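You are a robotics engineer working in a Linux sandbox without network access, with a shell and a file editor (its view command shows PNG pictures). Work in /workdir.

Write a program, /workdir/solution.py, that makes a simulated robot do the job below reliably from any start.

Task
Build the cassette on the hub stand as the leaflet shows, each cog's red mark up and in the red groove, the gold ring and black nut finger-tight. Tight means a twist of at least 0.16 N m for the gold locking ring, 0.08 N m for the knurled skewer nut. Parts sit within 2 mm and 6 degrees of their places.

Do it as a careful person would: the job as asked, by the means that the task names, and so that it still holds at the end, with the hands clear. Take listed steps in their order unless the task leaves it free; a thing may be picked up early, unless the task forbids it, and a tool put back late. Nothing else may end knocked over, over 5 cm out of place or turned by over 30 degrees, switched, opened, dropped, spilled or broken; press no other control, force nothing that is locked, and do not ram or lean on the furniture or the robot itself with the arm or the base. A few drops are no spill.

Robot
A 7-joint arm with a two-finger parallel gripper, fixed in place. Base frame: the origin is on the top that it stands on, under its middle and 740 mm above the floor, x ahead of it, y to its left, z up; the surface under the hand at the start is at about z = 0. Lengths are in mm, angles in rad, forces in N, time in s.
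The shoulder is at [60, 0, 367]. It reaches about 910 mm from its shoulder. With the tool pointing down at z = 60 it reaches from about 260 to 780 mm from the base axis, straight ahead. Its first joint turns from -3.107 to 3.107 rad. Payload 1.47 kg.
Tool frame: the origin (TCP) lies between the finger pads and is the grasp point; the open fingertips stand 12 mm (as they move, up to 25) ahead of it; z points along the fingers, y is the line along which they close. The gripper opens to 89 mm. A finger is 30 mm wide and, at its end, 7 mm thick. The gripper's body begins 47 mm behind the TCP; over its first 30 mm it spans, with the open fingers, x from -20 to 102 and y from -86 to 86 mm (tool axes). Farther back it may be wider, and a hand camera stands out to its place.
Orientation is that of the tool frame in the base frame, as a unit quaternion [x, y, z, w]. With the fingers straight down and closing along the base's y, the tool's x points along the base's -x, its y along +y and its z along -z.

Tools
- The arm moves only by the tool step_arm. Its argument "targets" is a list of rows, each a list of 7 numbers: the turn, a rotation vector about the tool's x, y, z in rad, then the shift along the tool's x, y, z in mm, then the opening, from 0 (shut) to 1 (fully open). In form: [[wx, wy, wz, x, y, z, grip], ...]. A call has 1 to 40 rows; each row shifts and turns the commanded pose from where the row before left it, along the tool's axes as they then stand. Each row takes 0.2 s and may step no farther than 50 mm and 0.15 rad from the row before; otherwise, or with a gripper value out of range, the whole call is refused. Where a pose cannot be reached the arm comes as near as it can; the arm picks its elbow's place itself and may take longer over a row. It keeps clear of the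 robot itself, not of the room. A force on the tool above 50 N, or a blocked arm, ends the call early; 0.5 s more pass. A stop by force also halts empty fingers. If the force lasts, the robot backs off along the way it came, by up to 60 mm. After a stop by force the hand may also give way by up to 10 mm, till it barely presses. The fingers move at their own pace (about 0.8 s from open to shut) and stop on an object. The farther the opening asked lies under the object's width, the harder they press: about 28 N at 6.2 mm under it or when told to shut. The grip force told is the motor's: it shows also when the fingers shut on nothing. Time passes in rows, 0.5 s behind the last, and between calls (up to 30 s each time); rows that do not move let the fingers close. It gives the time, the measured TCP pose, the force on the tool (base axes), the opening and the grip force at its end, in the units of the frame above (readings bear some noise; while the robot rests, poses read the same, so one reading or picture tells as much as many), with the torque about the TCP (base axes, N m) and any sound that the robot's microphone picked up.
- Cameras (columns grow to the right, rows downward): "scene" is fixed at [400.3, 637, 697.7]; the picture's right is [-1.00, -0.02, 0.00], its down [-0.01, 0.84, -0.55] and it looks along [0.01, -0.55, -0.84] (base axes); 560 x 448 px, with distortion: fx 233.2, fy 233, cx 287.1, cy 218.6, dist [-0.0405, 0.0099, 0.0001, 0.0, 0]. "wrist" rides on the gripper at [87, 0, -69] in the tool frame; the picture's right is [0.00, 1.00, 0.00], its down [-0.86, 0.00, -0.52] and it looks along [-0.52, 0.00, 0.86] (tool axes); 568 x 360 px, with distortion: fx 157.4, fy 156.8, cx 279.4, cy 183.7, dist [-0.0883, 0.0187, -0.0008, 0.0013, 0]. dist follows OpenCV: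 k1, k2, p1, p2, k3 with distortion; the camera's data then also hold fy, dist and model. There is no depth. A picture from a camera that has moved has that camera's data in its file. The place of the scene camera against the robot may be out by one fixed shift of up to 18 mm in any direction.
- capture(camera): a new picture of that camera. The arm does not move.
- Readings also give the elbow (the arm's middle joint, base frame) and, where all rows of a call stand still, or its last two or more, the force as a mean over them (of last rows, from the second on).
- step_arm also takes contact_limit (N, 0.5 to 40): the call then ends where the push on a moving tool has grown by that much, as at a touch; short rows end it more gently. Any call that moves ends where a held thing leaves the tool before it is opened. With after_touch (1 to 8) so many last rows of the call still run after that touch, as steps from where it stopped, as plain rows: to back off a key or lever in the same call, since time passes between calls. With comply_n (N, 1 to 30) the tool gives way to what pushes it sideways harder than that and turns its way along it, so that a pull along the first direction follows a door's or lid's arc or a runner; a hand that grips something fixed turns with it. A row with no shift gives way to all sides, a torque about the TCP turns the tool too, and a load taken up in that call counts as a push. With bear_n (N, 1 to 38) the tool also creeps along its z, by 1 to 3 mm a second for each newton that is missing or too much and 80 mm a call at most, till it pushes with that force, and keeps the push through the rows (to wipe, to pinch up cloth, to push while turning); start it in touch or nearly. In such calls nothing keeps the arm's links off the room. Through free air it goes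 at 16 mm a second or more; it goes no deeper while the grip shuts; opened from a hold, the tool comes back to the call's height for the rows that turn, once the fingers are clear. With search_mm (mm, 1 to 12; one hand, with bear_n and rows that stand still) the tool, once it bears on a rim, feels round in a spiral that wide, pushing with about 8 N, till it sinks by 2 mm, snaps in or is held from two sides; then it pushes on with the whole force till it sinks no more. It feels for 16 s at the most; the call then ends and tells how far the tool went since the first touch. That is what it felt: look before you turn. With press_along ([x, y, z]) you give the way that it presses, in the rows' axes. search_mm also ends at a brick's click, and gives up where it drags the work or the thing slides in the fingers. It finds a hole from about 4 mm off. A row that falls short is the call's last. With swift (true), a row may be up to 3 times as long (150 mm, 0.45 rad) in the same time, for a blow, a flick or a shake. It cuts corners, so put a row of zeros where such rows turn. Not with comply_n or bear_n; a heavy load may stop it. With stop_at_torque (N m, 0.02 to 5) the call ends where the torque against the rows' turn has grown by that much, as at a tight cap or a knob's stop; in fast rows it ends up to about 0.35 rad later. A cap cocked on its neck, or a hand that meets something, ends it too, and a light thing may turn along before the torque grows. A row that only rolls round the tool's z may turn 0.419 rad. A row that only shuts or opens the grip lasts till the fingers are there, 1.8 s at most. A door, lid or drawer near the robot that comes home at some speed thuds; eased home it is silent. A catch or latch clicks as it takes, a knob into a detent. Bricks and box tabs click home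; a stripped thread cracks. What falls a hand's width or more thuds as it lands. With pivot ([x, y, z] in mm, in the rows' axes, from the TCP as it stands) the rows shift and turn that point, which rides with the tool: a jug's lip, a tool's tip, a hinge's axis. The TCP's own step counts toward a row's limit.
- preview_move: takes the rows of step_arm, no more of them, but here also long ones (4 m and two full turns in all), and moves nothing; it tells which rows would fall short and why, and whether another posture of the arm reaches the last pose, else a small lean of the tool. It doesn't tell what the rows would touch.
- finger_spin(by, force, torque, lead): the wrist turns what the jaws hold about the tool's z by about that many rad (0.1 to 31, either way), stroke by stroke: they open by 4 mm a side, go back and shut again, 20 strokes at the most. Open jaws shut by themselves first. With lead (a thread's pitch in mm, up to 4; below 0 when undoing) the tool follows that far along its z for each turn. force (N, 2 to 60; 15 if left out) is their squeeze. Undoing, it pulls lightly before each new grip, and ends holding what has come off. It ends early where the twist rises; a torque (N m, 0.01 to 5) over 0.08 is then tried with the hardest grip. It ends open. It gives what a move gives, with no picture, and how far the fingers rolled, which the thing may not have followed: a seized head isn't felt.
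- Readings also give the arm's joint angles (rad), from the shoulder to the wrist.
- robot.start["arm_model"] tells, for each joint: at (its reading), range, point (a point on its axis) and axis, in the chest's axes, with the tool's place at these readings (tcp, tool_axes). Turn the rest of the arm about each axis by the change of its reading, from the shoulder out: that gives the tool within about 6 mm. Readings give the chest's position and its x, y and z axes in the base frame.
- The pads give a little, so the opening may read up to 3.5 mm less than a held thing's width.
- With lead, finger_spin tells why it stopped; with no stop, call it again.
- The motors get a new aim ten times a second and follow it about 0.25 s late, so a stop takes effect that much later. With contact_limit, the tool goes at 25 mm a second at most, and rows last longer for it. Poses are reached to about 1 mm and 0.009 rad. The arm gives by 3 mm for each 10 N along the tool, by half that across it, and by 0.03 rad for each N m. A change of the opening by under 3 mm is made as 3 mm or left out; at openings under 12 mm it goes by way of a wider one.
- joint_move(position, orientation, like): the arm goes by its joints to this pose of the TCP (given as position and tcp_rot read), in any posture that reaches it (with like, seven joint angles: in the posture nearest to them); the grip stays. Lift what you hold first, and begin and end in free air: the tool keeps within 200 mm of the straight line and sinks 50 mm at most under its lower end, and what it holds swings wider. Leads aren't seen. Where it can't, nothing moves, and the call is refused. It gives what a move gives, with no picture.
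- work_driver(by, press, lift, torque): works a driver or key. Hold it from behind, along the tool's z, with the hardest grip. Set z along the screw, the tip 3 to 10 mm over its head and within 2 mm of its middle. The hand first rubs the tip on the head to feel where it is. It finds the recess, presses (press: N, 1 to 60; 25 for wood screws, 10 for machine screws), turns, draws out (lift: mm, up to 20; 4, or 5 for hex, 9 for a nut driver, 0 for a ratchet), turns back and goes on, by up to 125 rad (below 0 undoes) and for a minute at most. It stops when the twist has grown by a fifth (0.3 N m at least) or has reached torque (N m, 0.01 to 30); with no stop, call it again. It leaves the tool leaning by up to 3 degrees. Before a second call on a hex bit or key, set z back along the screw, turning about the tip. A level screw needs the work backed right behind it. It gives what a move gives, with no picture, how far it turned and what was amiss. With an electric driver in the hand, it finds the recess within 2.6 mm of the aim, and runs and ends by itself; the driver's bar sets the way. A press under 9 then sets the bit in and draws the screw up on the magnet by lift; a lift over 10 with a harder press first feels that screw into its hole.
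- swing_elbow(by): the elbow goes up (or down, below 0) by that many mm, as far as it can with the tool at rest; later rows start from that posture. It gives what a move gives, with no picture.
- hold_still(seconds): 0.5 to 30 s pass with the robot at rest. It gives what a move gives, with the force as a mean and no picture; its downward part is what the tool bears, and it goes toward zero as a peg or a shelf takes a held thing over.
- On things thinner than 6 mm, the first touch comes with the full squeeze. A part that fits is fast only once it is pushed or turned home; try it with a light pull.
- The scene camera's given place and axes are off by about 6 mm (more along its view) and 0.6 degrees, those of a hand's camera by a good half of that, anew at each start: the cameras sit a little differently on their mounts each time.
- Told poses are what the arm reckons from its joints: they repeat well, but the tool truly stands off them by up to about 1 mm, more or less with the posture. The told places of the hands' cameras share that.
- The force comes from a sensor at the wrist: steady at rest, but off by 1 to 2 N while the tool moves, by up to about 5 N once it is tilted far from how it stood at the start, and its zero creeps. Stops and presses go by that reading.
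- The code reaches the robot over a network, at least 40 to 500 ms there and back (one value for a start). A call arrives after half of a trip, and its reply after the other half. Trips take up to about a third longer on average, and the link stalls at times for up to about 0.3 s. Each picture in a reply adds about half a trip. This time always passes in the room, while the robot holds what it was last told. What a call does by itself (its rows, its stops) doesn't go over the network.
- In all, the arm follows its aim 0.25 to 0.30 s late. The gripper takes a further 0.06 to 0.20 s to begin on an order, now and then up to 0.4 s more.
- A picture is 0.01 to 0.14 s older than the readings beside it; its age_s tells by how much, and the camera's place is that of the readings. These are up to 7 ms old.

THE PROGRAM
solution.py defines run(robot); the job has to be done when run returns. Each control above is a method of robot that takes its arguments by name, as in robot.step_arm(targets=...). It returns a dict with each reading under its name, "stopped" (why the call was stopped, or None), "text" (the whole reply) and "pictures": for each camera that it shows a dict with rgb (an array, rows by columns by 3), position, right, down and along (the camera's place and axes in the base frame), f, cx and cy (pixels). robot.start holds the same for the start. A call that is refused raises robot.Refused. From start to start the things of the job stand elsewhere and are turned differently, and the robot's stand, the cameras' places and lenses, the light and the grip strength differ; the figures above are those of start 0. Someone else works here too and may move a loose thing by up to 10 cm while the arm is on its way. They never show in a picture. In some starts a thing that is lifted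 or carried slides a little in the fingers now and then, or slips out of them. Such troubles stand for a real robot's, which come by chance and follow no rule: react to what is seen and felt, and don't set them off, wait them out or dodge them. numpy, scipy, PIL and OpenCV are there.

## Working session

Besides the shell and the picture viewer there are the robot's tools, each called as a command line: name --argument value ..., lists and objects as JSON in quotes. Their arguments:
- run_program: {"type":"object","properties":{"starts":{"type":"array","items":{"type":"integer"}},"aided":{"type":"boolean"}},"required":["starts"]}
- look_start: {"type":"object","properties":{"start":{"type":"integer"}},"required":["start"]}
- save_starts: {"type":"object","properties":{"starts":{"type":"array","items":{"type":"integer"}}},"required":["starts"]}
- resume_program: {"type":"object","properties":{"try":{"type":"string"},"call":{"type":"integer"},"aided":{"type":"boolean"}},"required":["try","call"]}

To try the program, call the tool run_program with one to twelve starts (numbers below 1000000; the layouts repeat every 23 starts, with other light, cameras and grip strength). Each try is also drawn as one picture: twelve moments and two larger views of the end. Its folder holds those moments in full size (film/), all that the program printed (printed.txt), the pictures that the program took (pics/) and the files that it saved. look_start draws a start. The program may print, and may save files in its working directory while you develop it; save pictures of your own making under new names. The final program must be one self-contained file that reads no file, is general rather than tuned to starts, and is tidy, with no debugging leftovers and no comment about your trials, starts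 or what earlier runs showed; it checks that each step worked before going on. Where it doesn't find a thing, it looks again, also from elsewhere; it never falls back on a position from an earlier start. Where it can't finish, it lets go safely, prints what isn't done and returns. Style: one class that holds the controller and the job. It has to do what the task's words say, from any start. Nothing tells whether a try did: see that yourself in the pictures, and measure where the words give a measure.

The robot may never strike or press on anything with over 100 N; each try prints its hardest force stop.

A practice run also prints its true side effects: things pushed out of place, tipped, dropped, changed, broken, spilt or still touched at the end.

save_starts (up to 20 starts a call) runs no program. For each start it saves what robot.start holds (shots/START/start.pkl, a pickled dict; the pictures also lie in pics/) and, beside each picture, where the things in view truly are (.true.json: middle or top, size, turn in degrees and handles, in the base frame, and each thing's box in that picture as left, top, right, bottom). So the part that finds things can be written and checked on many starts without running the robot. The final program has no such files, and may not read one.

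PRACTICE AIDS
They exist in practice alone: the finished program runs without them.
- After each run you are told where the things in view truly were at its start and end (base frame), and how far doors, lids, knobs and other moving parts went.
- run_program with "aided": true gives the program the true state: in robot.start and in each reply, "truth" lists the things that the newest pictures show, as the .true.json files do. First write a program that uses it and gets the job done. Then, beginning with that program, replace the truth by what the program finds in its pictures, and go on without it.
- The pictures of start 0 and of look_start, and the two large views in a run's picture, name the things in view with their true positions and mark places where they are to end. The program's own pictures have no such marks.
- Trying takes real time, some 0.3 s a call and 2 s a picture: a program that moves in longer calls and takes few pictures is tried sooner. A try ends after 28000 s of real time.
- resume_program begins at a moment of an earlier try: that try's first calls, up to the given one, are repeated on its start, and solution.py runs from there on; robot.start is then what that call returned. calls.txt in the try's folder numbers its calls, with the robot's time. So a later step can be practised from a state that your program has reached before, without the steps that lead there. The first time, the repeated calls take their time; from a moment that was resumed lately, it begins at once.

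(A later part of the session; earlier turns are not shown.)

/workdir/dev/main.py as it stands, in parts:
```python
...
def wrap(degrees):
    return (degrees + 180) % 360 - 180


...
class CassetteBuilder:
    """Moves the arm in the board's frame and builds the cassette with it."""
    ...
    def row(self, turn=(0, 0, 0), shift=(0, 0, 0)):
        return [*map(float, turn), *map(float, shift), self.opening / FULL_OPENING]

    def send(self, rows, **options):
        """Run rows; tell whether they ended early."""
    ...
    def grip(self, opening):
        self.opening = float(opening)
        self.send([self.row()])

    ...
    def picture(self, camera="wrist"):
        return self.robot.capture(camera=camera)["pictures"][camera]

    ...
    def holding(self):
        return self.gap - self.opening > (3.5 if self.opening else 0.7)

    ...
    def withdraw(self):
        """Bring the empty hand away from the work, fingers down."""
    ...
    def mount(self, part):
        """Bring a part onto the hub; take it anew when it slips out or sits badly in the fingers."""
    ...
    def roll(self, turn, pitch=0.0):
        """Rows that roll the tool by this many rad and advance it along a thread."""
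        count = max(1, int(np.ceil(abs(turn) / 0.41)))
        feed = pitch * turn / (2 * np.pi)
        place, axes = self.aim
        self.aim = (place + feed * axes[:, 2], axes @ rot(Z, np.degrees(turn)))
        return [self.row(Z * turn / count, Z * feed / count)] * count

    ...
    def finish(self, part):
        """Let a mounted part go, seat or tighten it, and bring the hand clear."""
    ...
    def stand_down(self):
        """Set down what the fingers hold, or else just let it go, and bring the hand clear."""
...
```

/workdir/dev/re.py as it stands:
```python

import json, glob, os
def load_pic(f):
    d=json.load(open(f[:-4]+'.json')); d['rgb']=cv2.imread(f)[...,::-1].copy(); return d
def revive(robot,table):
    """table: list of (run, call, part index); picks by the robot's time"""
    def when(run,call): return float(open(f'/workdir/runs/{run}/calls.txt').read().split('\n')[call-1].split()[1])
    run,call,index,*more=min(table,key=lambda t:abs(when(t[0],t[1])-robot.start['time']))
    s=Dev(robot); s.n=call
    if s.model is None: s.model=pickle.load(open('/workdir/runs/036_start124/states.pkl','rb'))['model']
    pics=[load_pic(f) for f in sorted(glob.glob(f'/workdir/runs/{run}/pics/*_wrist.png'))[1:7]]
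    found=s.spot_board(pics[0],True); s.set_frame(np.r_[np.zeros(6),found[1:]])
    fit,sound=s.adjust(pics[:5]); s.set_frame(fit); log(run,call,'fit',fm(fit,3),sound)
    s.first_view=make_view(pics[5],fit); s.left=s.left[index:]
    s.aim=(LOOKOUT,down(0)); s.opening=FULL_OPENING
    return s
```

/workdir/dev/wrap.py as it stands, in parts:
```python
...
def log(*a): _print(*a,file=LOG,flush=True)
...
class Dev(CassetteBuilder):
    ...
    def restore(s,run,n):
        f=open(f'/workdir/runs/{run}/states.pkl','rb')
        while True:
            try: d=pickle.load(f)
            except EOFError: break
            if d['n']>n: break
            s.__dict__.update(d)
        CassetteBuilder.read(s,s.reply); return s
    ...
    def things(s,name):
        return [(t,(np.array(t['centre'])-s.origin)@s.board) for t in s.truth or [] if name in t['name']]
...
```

```bash
cd /workdir && sed -n '/^40[5-9] /p;/^41[0-8] /p' runs/054_start156/log.txt | cut -c1-120; cat > dev/e10.py <<'EOF'

def yaw(s,name):
    s.picture('wrist'); return [round(wrap(t['yaw']-s.fit[8])) for t,c in s.things(name)]
def run(robot):
    s=Dev(robot).restore('054_start156',441)
    s.picture('wrist'); log('RES',[t for t,c in s.things('gold')])
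    slack=s.twist; s.grip(32); log('RES grip',yaw(s,'gold'),round(s.twist-slack,2))
    for step,count,lim in ((0.08,22,0.6),(-0.12,26,9),(0.12,26,0.4)):
        out=[]
        for k in range(count):
            stop=s.send(s.roll(step,1.0)+[s.row()]); T=s.twist-slack; txt='heard' in s.reply['text']
            out.append(f"{yaw(s,'gold')}{T:.2f}{'H' if txt else ''}{'STOP' if stop else ''}")
            if T>lim or not s.holding(): break
        log('RES',*out)
    s.grip(49); s.withdraw()
EOF
cat dev/main.py dev/wrap.py dev/e10.py > solution.py
```

```text
405 813s stroke P(-0.7 191.4 188.9) e(-0.2 0.1 0.1) F(-0.5 0.2 0.0) T0.12 q7 2.4 g 39.2 
406 814s stroke P(-0.7 191.5 188.8) e(-0.2 0.2 -0.0) F(-0.7 -0.8 0.1) T0.02 q7 2.5 g 39.2 
407 815s stroke P(-0.8 191.6 188.8) e(-0.3 0.3 -0.0) F(-0.9 0.2 0.3) T0.19 q7 2.6 g 39.2 
408 819s screw P(-0.4 190.9 189.0) e(0.1 -0.4 0.2) F(-1.0 -0.3 0.0) T-0.04 q7 -2.5 g 49.2 
409 820s settle P(0.2 192.0 188.9) e(0.4 0.0 -0.3) F(-0.8 0.1 0.0) T-0.04 q7 -2.5 g 49.2 
410 822s stroke/grip P(0.1 191.7 188.8) e(0.3 -0.3 -0.4) F(-1.0 -0.4 0.1) T-0.04 q7 -2.5 g 38.8 
411 823s stroke P(0.2 191.7 188.8)  F(-0.9 -0.5 -0.2) T-0.28 q7 -2.5 g 39.2 STOP stopped in row 2: the torque grew by th
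412 824s stroke P(0.1 191.7 188.7) e(-0.1 0.0 -0.1) F(-1.2 -0.3 0.5) T0.20 q7 -2.4 g 38.8 
413 825s stroke P(0.1 191.7 188.7) e(-0.1 0.0 -0.1) F(-0.0 -0.8 -0.3) T0.18 q7 -2.3 g 38.8 
414 826s stroke P(0.2 191.6 188.7) e(-0.0 -0.1 -0.0) F(-1.1 -0.3 0.0) T0.26 q7 -2.2 g 39.2 
415 827s screw P(0.2 191.3 189.4) e(-0.0 -0.4 0.7) F(-0.9 -0.4 -0.2) T-0.04 q7 -2.8 g 49.2 
416 829s stroke/grip P(0.1 191.7 189.3) e(-0.1 0.0 0.6) F(-0.8 -0.0 -0.0) T0.16 q7 -2.8 g 39.2 
417 835s stroke P(-0.1 191.9 188.6) e(-0.3 0.2 0.7) F(-1.1 0.1 3.2) T0.20 q7 2.5 g 39.2 
418 838s screw P(0.4 192.0 187.7) e(0.2 0.3 -0.2) F(-0.6 -0.3 -0.2) T-0.04 q7 -2.5 g 49.2 
```

resume_program --try "runs/054_start156" --call 441 --aided true

```text
start 156: the program ran to its end; ended at 936 s after 153 calls; force stops 0; side effects: none; picture: runs/055_start156/film.png
truly, at the start (base frame, mm): cog spacer middle [347.0, -181.0, 24.0], turned 3.0 degrees; thirty two tooth cog middle [772.0, 93.0, 78.0], turned -177.0 degrees; cog spacer middle [425.0, -177.0, 24.0], turned 3.0 degrees; twenty eight tooth cog middle [363.0, 72.0, 70.0], turned -177.0 degrees; cog spacer middle [503.0, -173.0, 24.0], turned 3.0 degrees; twenty four tooth cog middle [775.0, 47.0, 62.0], turned -177.0 degrees; cog spacer middle [581.0, -169.0, 24.0], turned 3.0 degrees; twenty one tooth cog middle [365.0, 25.0, 56.0], turned -177.0 degrees; cog spacer middle [659.0, -165.0, 24.0], turned 3.0 degrees; eighteen tooth cog middle [368.0, -22.0, 50.0], turned -177.0 degrees; cog spacer middle [736.0, -161.0, 24.0], turned 3.0 degrees; sixteen tooth cog middle [777.0, 0.0, 46.0], turned -177.0 degrees; cog spacer middle [814.0, -156.0, 24.0], turned 3.0 degrees; fourteen tooth cog middle [776.0, -78.0, 21.0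], turned -22.0 degrees; twelve tooth cog middle [377.0, -99.0, 22.0], turned 43.0 degrees; gold locking ring middle [482.0, -104.0, 25.0], turned 3.0 degrees
truly, at the end (base frame, mm): thirty two tooth cog middle [569.0, 26.0, 130.0], turned 2.0 degrees; twenty eight tooth cog middle [569.0, 26.0, 135.0], turned 2.0 degrees; twenty four tooth cog middle [569.0, 26.0, 139.0], turned 2.0 degrees; twenty one tooth cog middle [569.0, 26.0, 144.0], turned 2.0 degrees; eighteen tooth cog middle [569.0, 25.0, 149.0], turned 2.0 degrees; sixteen tooth cog middle [569.0, 25.0, 153.0], turned 3.0 degrees; cog spacer middle [569.0, 25.0, 156.0], turned 3.0 degrees; fourteen tooth cog middle [576.0, 27.0, 164.0], turned -87.0 degrees; twelve tooth cog middle [568.0, 27.0, 167.0], turned -89.0 degrees; gold locking ring middle [569.0, 25.0, 170.0], turned -7.0 degrees; knurled skewer nut middle [606.0, -74.0, 22.0], turned -7.0 degrees; hub stand middle [569.0, 25.0, 101.0], turned 3.0 degrees; cassette board middle [572.0, -45.0, 14.0], turned 3.0 degrees; cassette leaflet middle [638.0, 286.0, 133.0], turned 6.0 degrees; rusty bearing middle [359.0, 147.0, 24.0], turned -177.0 degrees; scrap tray middle [253.0, 157.0, 13.0], turned 3.0 degrees
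```

```bash
cd /workdir; grep RES runs/055_start156/log.txt
```

```text
RES [{'name': 'gold locking ring', 'centre': [570.0, 26.0, 170.0], 'size': [39.0, 39.0, 10.0], 'yaw': -81.0, 'tilt': 0, 'foot_top_z': [165.0, 175.0]}]
RES grip [-84] -0.07
RES [-84]-0.07STOP [-84]-0.05STOP [-84]-0.05STOP [-84]-0.04STOP [-84]-0.02STOP [-84]-0.04STOP [-84]-0.01STOP [-84]-0.01STOP [-84]-0.01STOP [-84]0.00STOP [-84]0.00STOP [-84]0.01STOP [-84]0.01STOP [-84]0.00STOP [-84]0.02STOP [-84]0.03STOP [-84]0.03STOP [-84]0.03STOP [-84]0.03STOP [-84]0.02STOP [-84]0.02STOP [-84]0.05STOP
RES [-82]-0.28 [-77]-0.21 [-70]-0.14 [-64]-0.08 [-57]-0.06 [-50]-0.03 [-43]-0.03 [-36]-0.03 [-29]-0.03 [-22]-0.03 [-15]-0.03 [-8]-0.04 [-2]-0.03 [5]0.00 [12]-0.01 [19]0.01 [26]0.00 [33]0.01 [40]-0.01 [47]0.00 [53]0.00 [60]0.00 [68]0.00 [74]0.00 [82]-0.01 [89]0.00
RES [82]0.01 [76]0.01 [70]0.03 [63]0.04 [57]0.04 [50]0.04 [43]0.06 [36]0.03 [29]0.05 [22]0.05 [16]0.06 [9]0.09 [4]0.15 [-1]0.21 [-6]0.26 [-6]0.14 [-6]0.28 [-7]0.22 [-7]0.10 [-7]0.20 [-8]0.22 [-8]0.18 [-9]0.32 [-9]0.21 [-9]0.14 [-10]0.33
```

```bash
cd /workdir && cat > dev/e10.py <<'EOF'

def yaw(s,name):
    s.picture('wrist'); return [round(wrap(t['yaw']-s.fit[8])) for t,c in s.things(name)]
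def snd(s,rows,**o):
    r=CassetteBuilder.send(s,rows,**o)
    if any(f.name=='stroke' for f in traceback.extract_stack()): log('YAW',yaw(s,'gold' if s.left[0].kind=='ring' else 'nut'),f"{s.twist:.2f}",'fast' if o else 'grip' if len(rows)==1 else '','S' if r else '')
    return r
Dev.send=snd
def sweep(s,name,w,top):
    s.grip(w+10); s.send(s.roll(-s.joints[6]))
    slack=s.twist; s.grip(w-7); log('RES grip',yaw(s,name),round(s.twist-slack,2))
    for step,count,lim in ((0.1,14,top),(-0.12,20,9),(0.12,24,0.7*top)):
        out=[]
        for k in range(count):
            stop=s.send(s.roll(step,1.0)+[s.row()]); T=s.twist-slack; txt='heard' in s.reply['text']
            out.append(f"{yaw(s,name)}{T:.2f}{'H' if txt else ''}{'STOP' if stop else ''}")
            if T>lim or not s.holding(): break
        log('RES',*out)
    s.grip(w+10)
def run(robot):
    s=revive(robot,[('042_start160',279,13)])
    try:
        while s.left:
            p=s.left[0]; s.mount(p); s.finish(p)
            if p.kind=='ring': sweep(s,'gold',39,0.55)
            if p.kind=='nut': sweep(s,'nut',19,0.3)
            s.left.pop(0)
    except RuntimeError as e: log('ERR',e)
    s.stand_down()
EOF
cat dev/main.py dev/wrap.py dev/re.py dev/e10.py > solution.py
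```

```text
(no output)
```

resume_program --try "runs/042_start160" --call 279 --aided true

```text
start 160: the program ran to its end; ended at 1146 s after 475 calls; force stops 0; side effects: none; picture: runs/056_start160/film.png
truly, at the start (base frame, mm): cog spacer middle [308.0, -166.0, 24.0], turned -4.0 degrees; thirty two tooth cog middle [764.0, 52.0, 78.0], turned 176.0 degrees; cog spacer middle [386.0, -172.0, 24.0], turned -4.0 degrees; twenty eight tooth cog middle [355.0, 83.0, 70.0], turned 176.0 degrees; cog spacer middle [463.0, -178.0, 24.0], turned -4.0 degrees; twenty four tooth cog middle [761.0, 5.0, 62.0], turned 176.0 degrees; cog spacer middle [541.0, -184.0, 24.0], turned -4.0 degrees; twenty one tooth cog middle [352.0, 36.0, 56.0], turned 176.0 degrees; cog spacer middle [619.0, -189.0, 24.0], turned -4.0 degrees; eighteen tooth cog middle [348.0, -11.0, 50.0], turned 176.0 degrees; cog spacer middle [697.0, -195.0, 24.0], turned -4.0 degrees; sixteen tooth cog middle [757.0, -42.0, 46.0], turned 176.0 degrees; cog spacer middle [774.0, -201.0, 24.0], turned -4.0 degrees; fourteen tooth cog middle [747.0, -119.0, 21.0], turned -29.0 degrees; twelve tooth cog middle [348.0, -89.0, 22.0], turned 36.0 degrees; gold locking ring middle [452.0, -107.0, 25.0], turned -4.0 degrees
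truly, at the end (base frame, mm): thirty two tooth cog middle [556.0, 8.0, 130.0], turned -5.0 degrees; twenty eight tooth cog middle [556.0, 8.0, 135.0], turned -5.0 degrees; twenty four tooth cog middle [556.0, 8.0, 139.0], turned -5.0 degrees; twenty one tooth cog middle [556.0, 8.0, 144.0], turned -5.0 degrees; eighteen tooth cog middle [556.0, 8.0, 149.0], turned -5.0 degrees; sixteen tooth cog middle [556.0, 8.0, 153.0], turned -5.0 degrees; fourteen tooth cog middle [556.0, 8.0, 158.0], turned -5.0 degrees; twelve tooth cog middle [556.0, 8.0, 161.0], turned -5.0 degrees; gold locking ring middle [556.0, 8.0, 163.0], turned 98.0 degrees; knurled skewer nut middle [556.0, 8.0, 185.0], turned 43.0 degrees; hub stand middle [556.0, 8.0, 101.0], turned -4.0 degrees; cassette board middle [550.0, -62.0, 14.0], turned -4.0 degrees; cassette leaflet middle [671.0, 269.0, 133.0], turned -21.0 degrees; rusty bearing middle [361.0, 158.0, 24.0], turned 176.0 degrees; scrap tray middle [257.0, 180.0, 13.0], turned -4.0 degrees
```

```bash
cd /workdir; grep -E "RES|ERR|PRINT" runs/056_start160/log.txt; grep YAW runs/056_start160/log.txt | sed 's/YAW//' | tr -s ' \n' ' '
```

```text
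RES grip [104] -0.05
RES [104]0.16 [104]0.31 [101]0.26 [100]0.20 [100]0.28 [100]0.35 [99]0.19 [99]0.14 [99]0.32 [99]0.25 [99]0.18 [99]0.34 [99]0.29 [99]0.10
RES [104]-0.33 [111]-0.26 [118]-0.19 [125]-0.14 [132]-0.16 [139]-0.14 [146]-0.11 [153]-0.06 [160]-0.09 [167]-0.04 [173]-0.05 [-180]-0.06 [-173]-0.01 [-166]-0.03 [-159]-0.05 [-152]-0.01 [-145]-0.01 [-138]0.00 [-131]-0.03 [-124]-0.02
RES [-131]0.02 [-138]0.03 [-145]0.03 [-152]0.02 [-159]0.02 [-166]0.05 [-172]0.03 [-179]0.05 [174]0.05 [167]0.08 [161]0.07 [154]0.08 [148]0.15 [142]0.14 [136]0.19 [131]0.21 [125]0.21 [119]0.19 [113]0.26 [107]0.32 [102]0.40
RES grip [] 0.01
RES []0.18 []0.12 []0.07 []0.13 []0.17 []0.17 []0.13 []0.19 []0.19 []0.13 []0.09 []0.19 []0.17 []0.16
RES []-0.09 []-0.03 []-0.03 []-0.02 []0.00 []-0.01 []-0.01 []-0.01 []-0.01 []-0.01 []-0.01 []0.00 []-0.01 []-0.01 []-0.01 []-0.01 []-0.01 []-0.01 []0.00 []0.00
RES []-0.01 []0.00 []0.02 []0.01 []0.02 []0.01 []0.01 []0.01 []0.00 []0.01 []0.01 []0.02 []0.00 []0.01 []0.01 []0.02 []0.02 []0.02 []0.04 []0.11 []0.15 []0.19 []0.14 []0.08
 [2] 0.01 grip [122] 0.04 fast [122] 0.02 grip [173] 0.04 fast [173] 0.01 grip [-135] 0.04 fast [-135] -0.02 grip [-83] 0.04 fast [-83] 0.01 grip [-30] 0.11 fast [-30] -0.01 grip [24] 0.10 fast [24] 0.02 grip [76] 0.07 fast [76] 0.02 grip [146] -0.13 fast S [140] 0.15 [134] 0.18 [133] 0.02 grip [131] -0.09 fast S [125] 0.18 [118] 0.23 [112] 0.27 [112] 0.04 grip [105] -0.22 fast S [104] 0.36 [] 0.00 grip [] 0.02 fast [] 0.00 grip [] 0.02 fast [] -0.01 grip [] 0.02 fast [] -0.02 grip [] 0.02 fast [] -0.02 grip [] 0.02 fast [] 0.01 grip [] 0.02 fast [] 0.02 grip [] 0.02 fast [] 0.00 grip [] -0.04 fast S [] 0.08 [] 0.12 [] 0.16 [] -0.02 grip [] -0.11 fast S [] 0.14 
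```

```bash
cd /workdir && cp dev/main.py solution.py && wc solution.py && sed -n 1,420p solution.py
```

```text
 1141  7019 56136 solution.py
"""Build a bicycle cassette on the hub stand.

All places are in the frame of the kit's board: the origin lies on the table under the
middle spacer peg, x runs along the row of pegs, y points to the hub and z is up.
Lengths are in mm and angles in degrees unless a name says otherwise.
"""
from contextlib import suppress
from itertools import product
from types import SimpleNamespace

import cv2
import numpy as np
from scipy.ndimage import gaussian_filter1d, map_coordinates
from scipy.optimize import least_squares
from scipy.spatial.transform import Rotation

X, Y, Z = np.eye(3)
FLAT = np.eye(3)
FULL_OPENING = 88.9
WRIST_END = 2.8

BOARD_TOP, STAND_TOP = 12.0, 20.0
PEGS = np.array([[x, 0.0, 23.5] for x in range(-234, 235, 78)])
HUB = np.array([0.0, 191.9, 0.0])
SEAT, RIM, SKEWER_TOP, CLEAR = 126.3, 163.0, 188.0, 240.0
LOOKOUT = np.array([0.0, 80.0, 260.0])
VIEWPOINTS = ((130, 90), (165, 160), (70, 40))
STACK_PITCH, THREAD_PITCH = 4.7, 1.0
RING_TORQUE, NUT_TORQUE = 0.16, 0.08
# teeth: middle of the cog in the kit, width, turn of its mark
COGS = {32: ((205, 252, 78.4), 133, -5), 28: ((-205, 252, 70), 117, -5),
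        24: ((205, 205, 62.3), 101, -5), 21: ((-205, 205, 56), 89, -5),
        18: ((-205, 158, 50.3), 77, -5), 16: ((205, 158, 46), 68.6, -5),
        14: ((200, 80, 21), 60, -25), 12: ((-200, 80, 24), 52, 40)}
# rounded boxes: x, y, half length, half width, rounding, top
HOLDERS = [(200, 80, 0, 0, 30, 26), (-200, 80, 0, 0, 26, 26), (-95, 70, 0, 0, 20, 30),
           *((x, 0, 0, 0, 21, 26) for x in PEGS[:, 0]),
           *((x, y, 42, 7, 0, 34) for x in (205, -205) for y in (158, 205, 252))]
LEAFLET = [(0, y + 200, 400, 0, 200, top) for y, top in ((290, 45), (333, 75), (350, 100), (365, 270))]
FIXTURES = [(0, 122.5, 298, 153.5, 0, BOARD_TOP), (0, HUB[1], 70, 70, 0, STAND_TOP),
            (0, HUB[1], 0, 0, 67, 140), (0, HUB[1], 0, 0, 45, SKEWER_TOP), *LEAFLET, *HOLDERS]


def vec(*values):
    return np.array(values, float)


def norm(v):
    return np.linalg.norm(v, axis=-1)


def rot(axis, degrees):
    return Rotation.from_rotvec(np.radians(degrees) * np.array(axis) / norm(axis)).as_matrix()


def rotvec(matrix):
    return Rotation.from_matrix(matrix).as_rotvec()


def heading(v):
    return np.degrees(np.arctan2(v[1], v[0]))


def wrap(degrees):
    return (degrees + 180) % 360 - 180


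def down(yaw, pitch=0):
    """Tool axes with the fingers down and the camera toward yaw; pitch 90 lays them level."""
    return rot(Z, yaw) @ rot(X, 180 - pitch)


def at_height(point, z):
    return vec(point[0], point[1], z)


def upright(turn):
    """Axes of a cog that stands in a rack with its mark to the front."""
    return rot(Y, turn) @ rot([0, -1, 1], 180)


def fingertip(gap):
    """How far the fingertips stand ahead of the tool's origin."""
    return np.interp(gap, (20, 41, 62, 89), (25.5, 24.2, 20.8, 12.5))


def box_distance(boxes, points):
    """Level distance from each rounded box to each point."""
    boxes = np.reshape(boxes, (-1,) + (1,) * (points.ndim - 1) + (6,))
    beyond = abs(points[..., :2] - boxes[..., :2]) - boxes[..., 2:4]
    return norm(np.maximum(beyond, 0)) + np.minimum(beyond.max(-1), 0) - boxes[..., 4]


def ground(places, radius=0):
    """Height of the hub's stand, the board or the table under things of this radius."""
    board, stand = box_distance(FIXTURES[:2], places) <= radius
    return np.where(stand, STAND_TOP, BOARD_TOP * board)


def lies_flush(part):
    return part.middle[2] - ground(part.middle) < 2


def make_part(name, kind, middle, width, foot, depth, under=0.0, teeth=0, turn=0.0, lean=0):
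    """A part of the kit.

    The fingers grip it round its middle, which lies foot above its underside and depth ahead of
    the tool's origin, with the tool leaning by lean. Under is the top of the cog fitted before it.
    A lost part has to be looked for; barred lists the yaws at which the hand could not get to it.
    """
    axes = upright(turn) if teeth > 14 else rot(Z, turn)
    return SimpleNamespace(name=name, kind=kind, middle=vec(*middle), axes=axes, home=vec(*middle), home_axes=axes,
                           width=width, foot=foot, depth=depth, under=under, teeth=teeth, lean=lean,
                           racked=teeth > 14, lost=kind == "nut", misses=0, barred=[])


def kit():
    """The parts in the order of the leaflet."""
    parts = []
    for index, (teeth, (middle, width, turn)) in enumerate(COGS.items()):
        under = SEAT + index * STACK_PITCH
        if teeth > 12:
            parts.append(make_part(f"spacer {index + 1}", "spacer", PEGS[index], 41, 1.5,
                                   20.3 if teeth == 14 else 17.5, under, lean=6 if index else -3))
        foot, depth = (4, 18.6) if teeth == 12 else (1, fingertip(width) - 4.5)
        parts.append(make_part(f"the {teeth}-tooth cog", "cog", middle, width, foot, depth, under, teeth, turn))
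    return parts + [make_part("the gold ring", "ring", (-95, 70, 28), 39, 8, 18.5),
                    make_part("the skewer nut", "nut", HUB, 19, 10, 20)]


def spokes(count, phase=0):
    angles = np.radians(phase + np.arange(count) * 360 / count)
    return np.c_[np.cos(angles), np.sin(angles), np.zeros(count)]


def grid(reach, step):
    """Level offsets on a square grid, shaped (n, 1, 3)."""
    line = np.arange(-reach, reach + 1e-6, step)
    return np.stack(np.meshgrid(line, line, [0.0]), -1).reshape(-1, 1, 3)


def make_view(picture, fit, wrist=True):
    """A picture with its camera in the board's frame; fit = camera mount error, board pose."""
    mount = fit[:6] * wrist
    axes = np.array([picture["right"], picture["down"], picture["along"]], float).T
    board = rot(Z, fit[8])
    place = picture["position"] + axes @ mount[:3] - vec(fit[6], fit[7], 0)
    return SimpleNamespace(
        rgb=picture["rgb"], wrist=wrist, at=place @ board, dist=picture["dist"],
        axes=board.T @ axes @ Rotation.from_rotvec(mount[3:]).as_matrix(),
        f=vec(picture["f"], picture["fy"]), c=vec(picture["cx"], picture["cy"]))


def project(view, points):
    q = (points - view.at) @ view.axes
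    depth = np.maximum(q[..., 2], 1e-3)
    x, y = q[..., 0] / depth, q[..., 1] / depth
    k1, k2, p1, p2, k3 = view.dist
    r = x * x + y * y
    gain = 1 + r * (k1 + r * (k2 + r * k3))
    return np.stack([x * gain + 2 * p1 * x * y + p2 * (r + 2 * x * x),
                     y * gain + 2 * p2 * x * y + p1 * (r + 2 * y * y)], -1) * view.f + view.c


def sample(image, view, points):
    pixels = np.clip(project(view, points), -1, 1000)
    return map_coordinates(image, [pixels[..., 1], pixels[..., 0]], order=1, mode="nearest")


def in_sight(view, points):
    """Which points lie in the picture and are not hidden by the gripper."""
    q = (points - view.at) @ view.axes
    u, v = np.moveaxis(project(view, points), -1, 0)
    rows, columns = view.rgb.shape[:2]
    seen = (q[..., 2] > 0.35 * norm(q)) & (u > 4) & (u < columns - 5) & (v > 4) & (v < rows - 5)
    if view.wrist:
        aside, below = abs(u - view.c[0]), v - view.c[1] - 20
        seen &= (below < 78) & ((below < 0) | (aside < 52) | (aside > 95 + below))
    return seen


def channel(view, index):
    return np.log(view.rgb[..., index].astype(np.float32) + 25)


def blur(image, sigma):
    return cv2.GaussianBlur(image, (0, 0), sigma)


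def detail(image, sigma):
    return blur(image, sigma) - blur(image, 2.3 * sigma)


def tint(view):
    """Brightness and warmth of a picture as one complex image."""
    return blur(channel(view, 1), 0.6) + 2j * blur(channel(view, 0) - channel(view, 2), 0.9)


def bench_places(step, height):
    """A grid of places this far above the board and the table round it."""
    x, y = np.meshgrid(np.arange(-340.0, 341, step), np.arange(-118.0, 309, step))
    places = np.stack([x, y, 0 * x], -1)
    places[..., 2] = height + ground(places, 7)
    return places


def best_places(places, score, least, apart):
    """Places where the score peaks, the best first."""
    score = score.astype(np.float32)
    peaks = (score > least) & (score == cv2.dilate(score, np.ones((apart, apart))))
    return places[peaks][np.argsort(-score[peaks])]


def band_mean(image, inner, outer):
    """Mean of the image over a ring around each pixel."""
    line = np.arange(-int(outer), int(outer) + 1)
    radius = np.hypot(*np.meshgrid(line, line))
    kernel = ((radius >= inner) & (radius <= outer)).astype(np.float32)
    return cv2.filter2D(image, -1, kernel / kernel.sum())


class CassetteBuilder:
    """Moves the arm in the board's frame and builds the cassette with it."""

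    def __init__(self, robot):
        self.robot = robot
        self.model = robot.start.get("arm_model")
        self.reply = robot.start
        self.set_frame(np.zeros(9))
        self.opening = min(self.gap, FULL_OPENING)
        self.held_at, self.held_axes = np.zeros(3), FLAT
        self.way_back = []
        self.first_view = None
        self.floor = 0.0
        self.left = kit()

    # ------------------------------------------------------------------ motion

    def set_frame(self, fit):
        self.fit = fit
        self.origin, self.board = vec(fit[6], fit[7], 0), rot(Z, fit[8])
        self.read(self.reply)
        self.aim = (self.p, self.axes)

    def read(self, reply):
        self.reply = reply
        self.p = (reply["position"] - self.origin) @ self.board
        self.axes = self.board.T @ Rotation.from_quat(reply["tcp_rot"]).as_matrix()
        self.force = vec(*reply.get("mean force", reply["force"])) @ self.board
        self.twist = reply["wrist_torque"][2]
        self.gap = reply["finger_gap"]
        self.joints = vec(*reply["joint angles"])

    def row(self, turn=(0, 0, 0), shift=(0, 0, 0)):
        return [*map(float, turn), *map(float, shift), self.opening / FULL_OPENING]

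    def send(self, rows, **options):
        """Run rows; tell whether they ended early."""
        for first in range(0, len(rows), 40):
            self.read(self.robot.step_arm(targets=rows[first:first + 40], **options))
            if self.reply["stopped"] or "out of reach" in self.reply["text"]:
                self.aim = (self.p, self.axes)
                return True
        return False

    def follow(self, legs, **options):
        """Go along legs (place, axes, mm per row); tell whether that ended early."""
        rows = []
        for place, axes, step in legs:
            start, start_axes = self.aim
            turn, shift = rotvec(start_axes.T @ axes), place - start
            count = max(1, int(np.ceil(max(norm(shift) / step, norm(turn) / 0.14) - 1e-6)))
            for k in range(count):
                now = start_axes @ Rotation.from_rotvec(turn * k / count).as_matrix()
                rows.append(self.row(turn / count, shift @ now / count))
            self.aim = (vec(*place), axes)
        return self.send(rows, **options)

    def glide(self, *legs):
        if self.follow(legs):
            raise RuntimeError(self.reply["stopped"] or "a place is out of reach")

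    def feel(self, place, axes, step, limit):
        """Move until something is touched; tell whether it was."""
        touched = self.follow([(place, axes, step)], contact_limit=limit)
        if touched and "arm was blocked" in self.reply["text"]:
            # A stretched wrist may hold the arm up without a touch.
            touched = self.follow([(place, axes, step / 2)], contact_limit=limit)
        if touched and "left the tool" in self.reply["text"]:
            raise RuntimeError(self.reply["stopped"])
        return touched

    def arrive(self, *legs):
        """Glide to a pose in free air and take out any drift of the commanded pose."""
        self.glide(*legs)
        place, axes = self.aim
        if norm(self.p - place) > 1.3 or norm(rotvec(self.axes.T @ axes)) > 0.012:
            self.aim = (self.p, self.axes)
            self.glide((place, axes, 10))

    def settle(self, place, axes):
        """Take out what the play of the joints has left of the way to a pose."""
        for _ in range(3):
            if norm(self.p - place) > 1.2 or abs(self.p[2] - place[2]) > 0.7:
                self.glide((self.aim[0] + 0.7 * (place - self.p), axes, 5))

    def grip(self, opening):
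        self.opening = float(opening)
        self.send([self.row()])

    def forward(self, joints):
        """Tool pose and joint axes in the base frame for these joint angles."""
        turn, shift, lines = np.eye(3), vec(*self.reply["chest position"]), []
        for angle, zero, axis, point in zip(joints, *(self.model[k] for k in ("at", "axis", "point"))):
            lines.append((turn @ axis, turn @ point + shift))
            step = rot(axis, np.degrees(angle - zero))
            shift = shift + turn @ (point - step @ point)
            turn = turn @ step
        directions, points = np.swapaxes(lines, 0, 1)
        return (turn @ self.model["tcp"] + shift, turn @ np.transpose(self.model["tool_axes"]),
                directions, points)

    def posture(self, place, axes):
        """Elbow-up joint angles for a pose."""
        place, axes = self.origin + self.board @ place, self.board @ axes
        bearing = heading(place - 250 * axes[:, 2] - 60 * X)
        if axes[2, 2] < -0.5:
            ideal = vec(np.radians(bearing), 0.1, 0, 2, 0, 1,
                        np.radians(wrap(bearing - heading(axes[:, 0]))))
        else:
            ideal = vec(np.radians(bearing), 0.9, 0, 1.56, 1.15, 1.9, 2.2)
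        low, high = np.transpose(self.model["range"])
        joints = ideal
        for k in range(40):
            tip, tool, directions, points = self.forward(joints)
            error = np.r_[(place - tip) / 300, rotvec(axes @ tool.T)]
            jacobian = np.r_[np.cross(directions, tip - points).T / 300, directions.T]
            inverse = jacobian.T @ np.linalg.inv(jacobian @ jacobian.T + 1e-3 * np.eye(6))
            step = inverse @ error + 0.2 * (k < 25) * (np.eye(7) - inverse @ jacobian) @ (ideal - joints)
            joints = np.clip(joints + step / max(1, abs(step).max() / 0.3), low + 0.05, high - 0.05)
        return joints

    def jump(self, place, axes):
        """Go to a pose by the joints, which also sets the elbow upright, or else in a straight line."""
        try:
            self.read(self.robot.joint_move(
                position=(self.origin + self.board @ place).tolist(),
                orientation=Rotation.from_matrix(self.board @ axes).as_quat().tolist(),
                like=self.posture(place, axes).tolist()))
        except self.robot.Refused:
            self.arrive((place, axes, 30))
        self.aim = (place, axes)
        if self.reply["stopped"]:
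            self.aim = (self.p, self.axes)
            raise RuntimeError(self.reply["stopped"])

    # ------------------------------------------------------------------ vision

    def picture(self, camera="wrist"):
        return self.robot.capture(camera=camera)["pictures"][camera]

    def look(self):
        return make_view(self.picture(), self.fit)

    @staticmethod
    def spot_board(picture, wrist):
        """(score, x, y, yaw) of the row of spacers that has the blue stand beside it."""
        view = make_view(picture, np.zeros(9), wrist)
        places = (vec(300, 0, PEGS[0, 2]) + grid(800, 2)).reshape(801, 801, 3)
        red = channel(view, 0)
        blueness = channel(view, 2) - red
        plan = sample(red, view, places)
        inside, band, outside = (band_mean(plan, *r) for r in ((0, 6.5), (8.5, 10.5), (12.5, 15.5)))
        ring = (np.minimum(inside, outside) - band) * in_sight(view, places)
        rings = best_places(places, ring, 0.11, 15)[:60]
        best = (0, 0, 0, 0)
        for first, second in np.argwhere(abs(norm(rings[:, None] - rings) - 156) < 9):
            for k in range(5):
                row = rings[first] + np.outer(np.arange(7) - k, rings[second] - rings[first]) / 2
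                distance = norm(row[:, None] - rings)
                hit = distance.min(1) < 9
                if hit.sum() < 4:
                    continue
                along, middle = np.polyfit(PEGS[hit, 0], rings[distance.argmin(1)[hit]], 1)
                board = rot(Z, heading(along))
                stand = middle + (HUB + grid(55, 11)[:, 0]) @ board.T
                wood = np.median(sample(blueness, view, middle + (PEGS[:-1] * X + [39, 25, 0]) @ board.T))
                blue = np.mean((sample(blueness, view, stand) > wood + 0.3) & in_sight(view, stand))
                if blue > 0.1:
                    best = max(best, (hit.sum() + 2 * blue, *middle[:2], heading(along)))
        return best

    @staticmethod
    def spot_disc(view, image, middle, radius, reach):
        """Middle of a level disc that is brighter in the image than what surrounds it."""
        rays = spokes(60)
        pixel = norm(middle - view.at) / view.f[0]
        tries = middle + grid(reach, 0.75)
        contrast = (sample(image, view, tries + rays * (radius - pixel))
                    - sample(image, view, tries + rays * (radius + pixel)))
        middle = tries[contrast.mean(1).argmax(), 0]
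        across = np.linspace(-2.5, 2.5, 41) * pixel
        terms = np.c_[rays[:, :2], np.ones(60)]
        for _ in range(2):
            profile = sample(image, view, middle + rays[:, None] * (radius + across)[:, None])
            edge = -gaussian_filter1d(profile, 5, axis=1, order=1, mode="nearest")
            edge = np.maximum(edge - 0.6 * edge.max(1, keepdims=True), 0)
            strength = edge.sum(1) + 1e-9
            offset = edge @ across / strength
            weight = trust = np.minimum(strength / np.median(strength), 1)
            for _ in range(4):
                change = np.linalg.lstsq(terms * weight[:, None], offset * weight, rcond=None)[0]
                weight = trust / np.hypot(1, (terms @ change - offset) * 4 / pixel)
            middle = middle + at_height(change, 0)
        return middle

    @staticmethod
    def spot_spoke_holes(view, reach):
        """Pairs (place, pixel) for the bright spoke holes in the hub's flange."""
        holes = at_height(HUB, 118) + spokes(16) * 26.3
```

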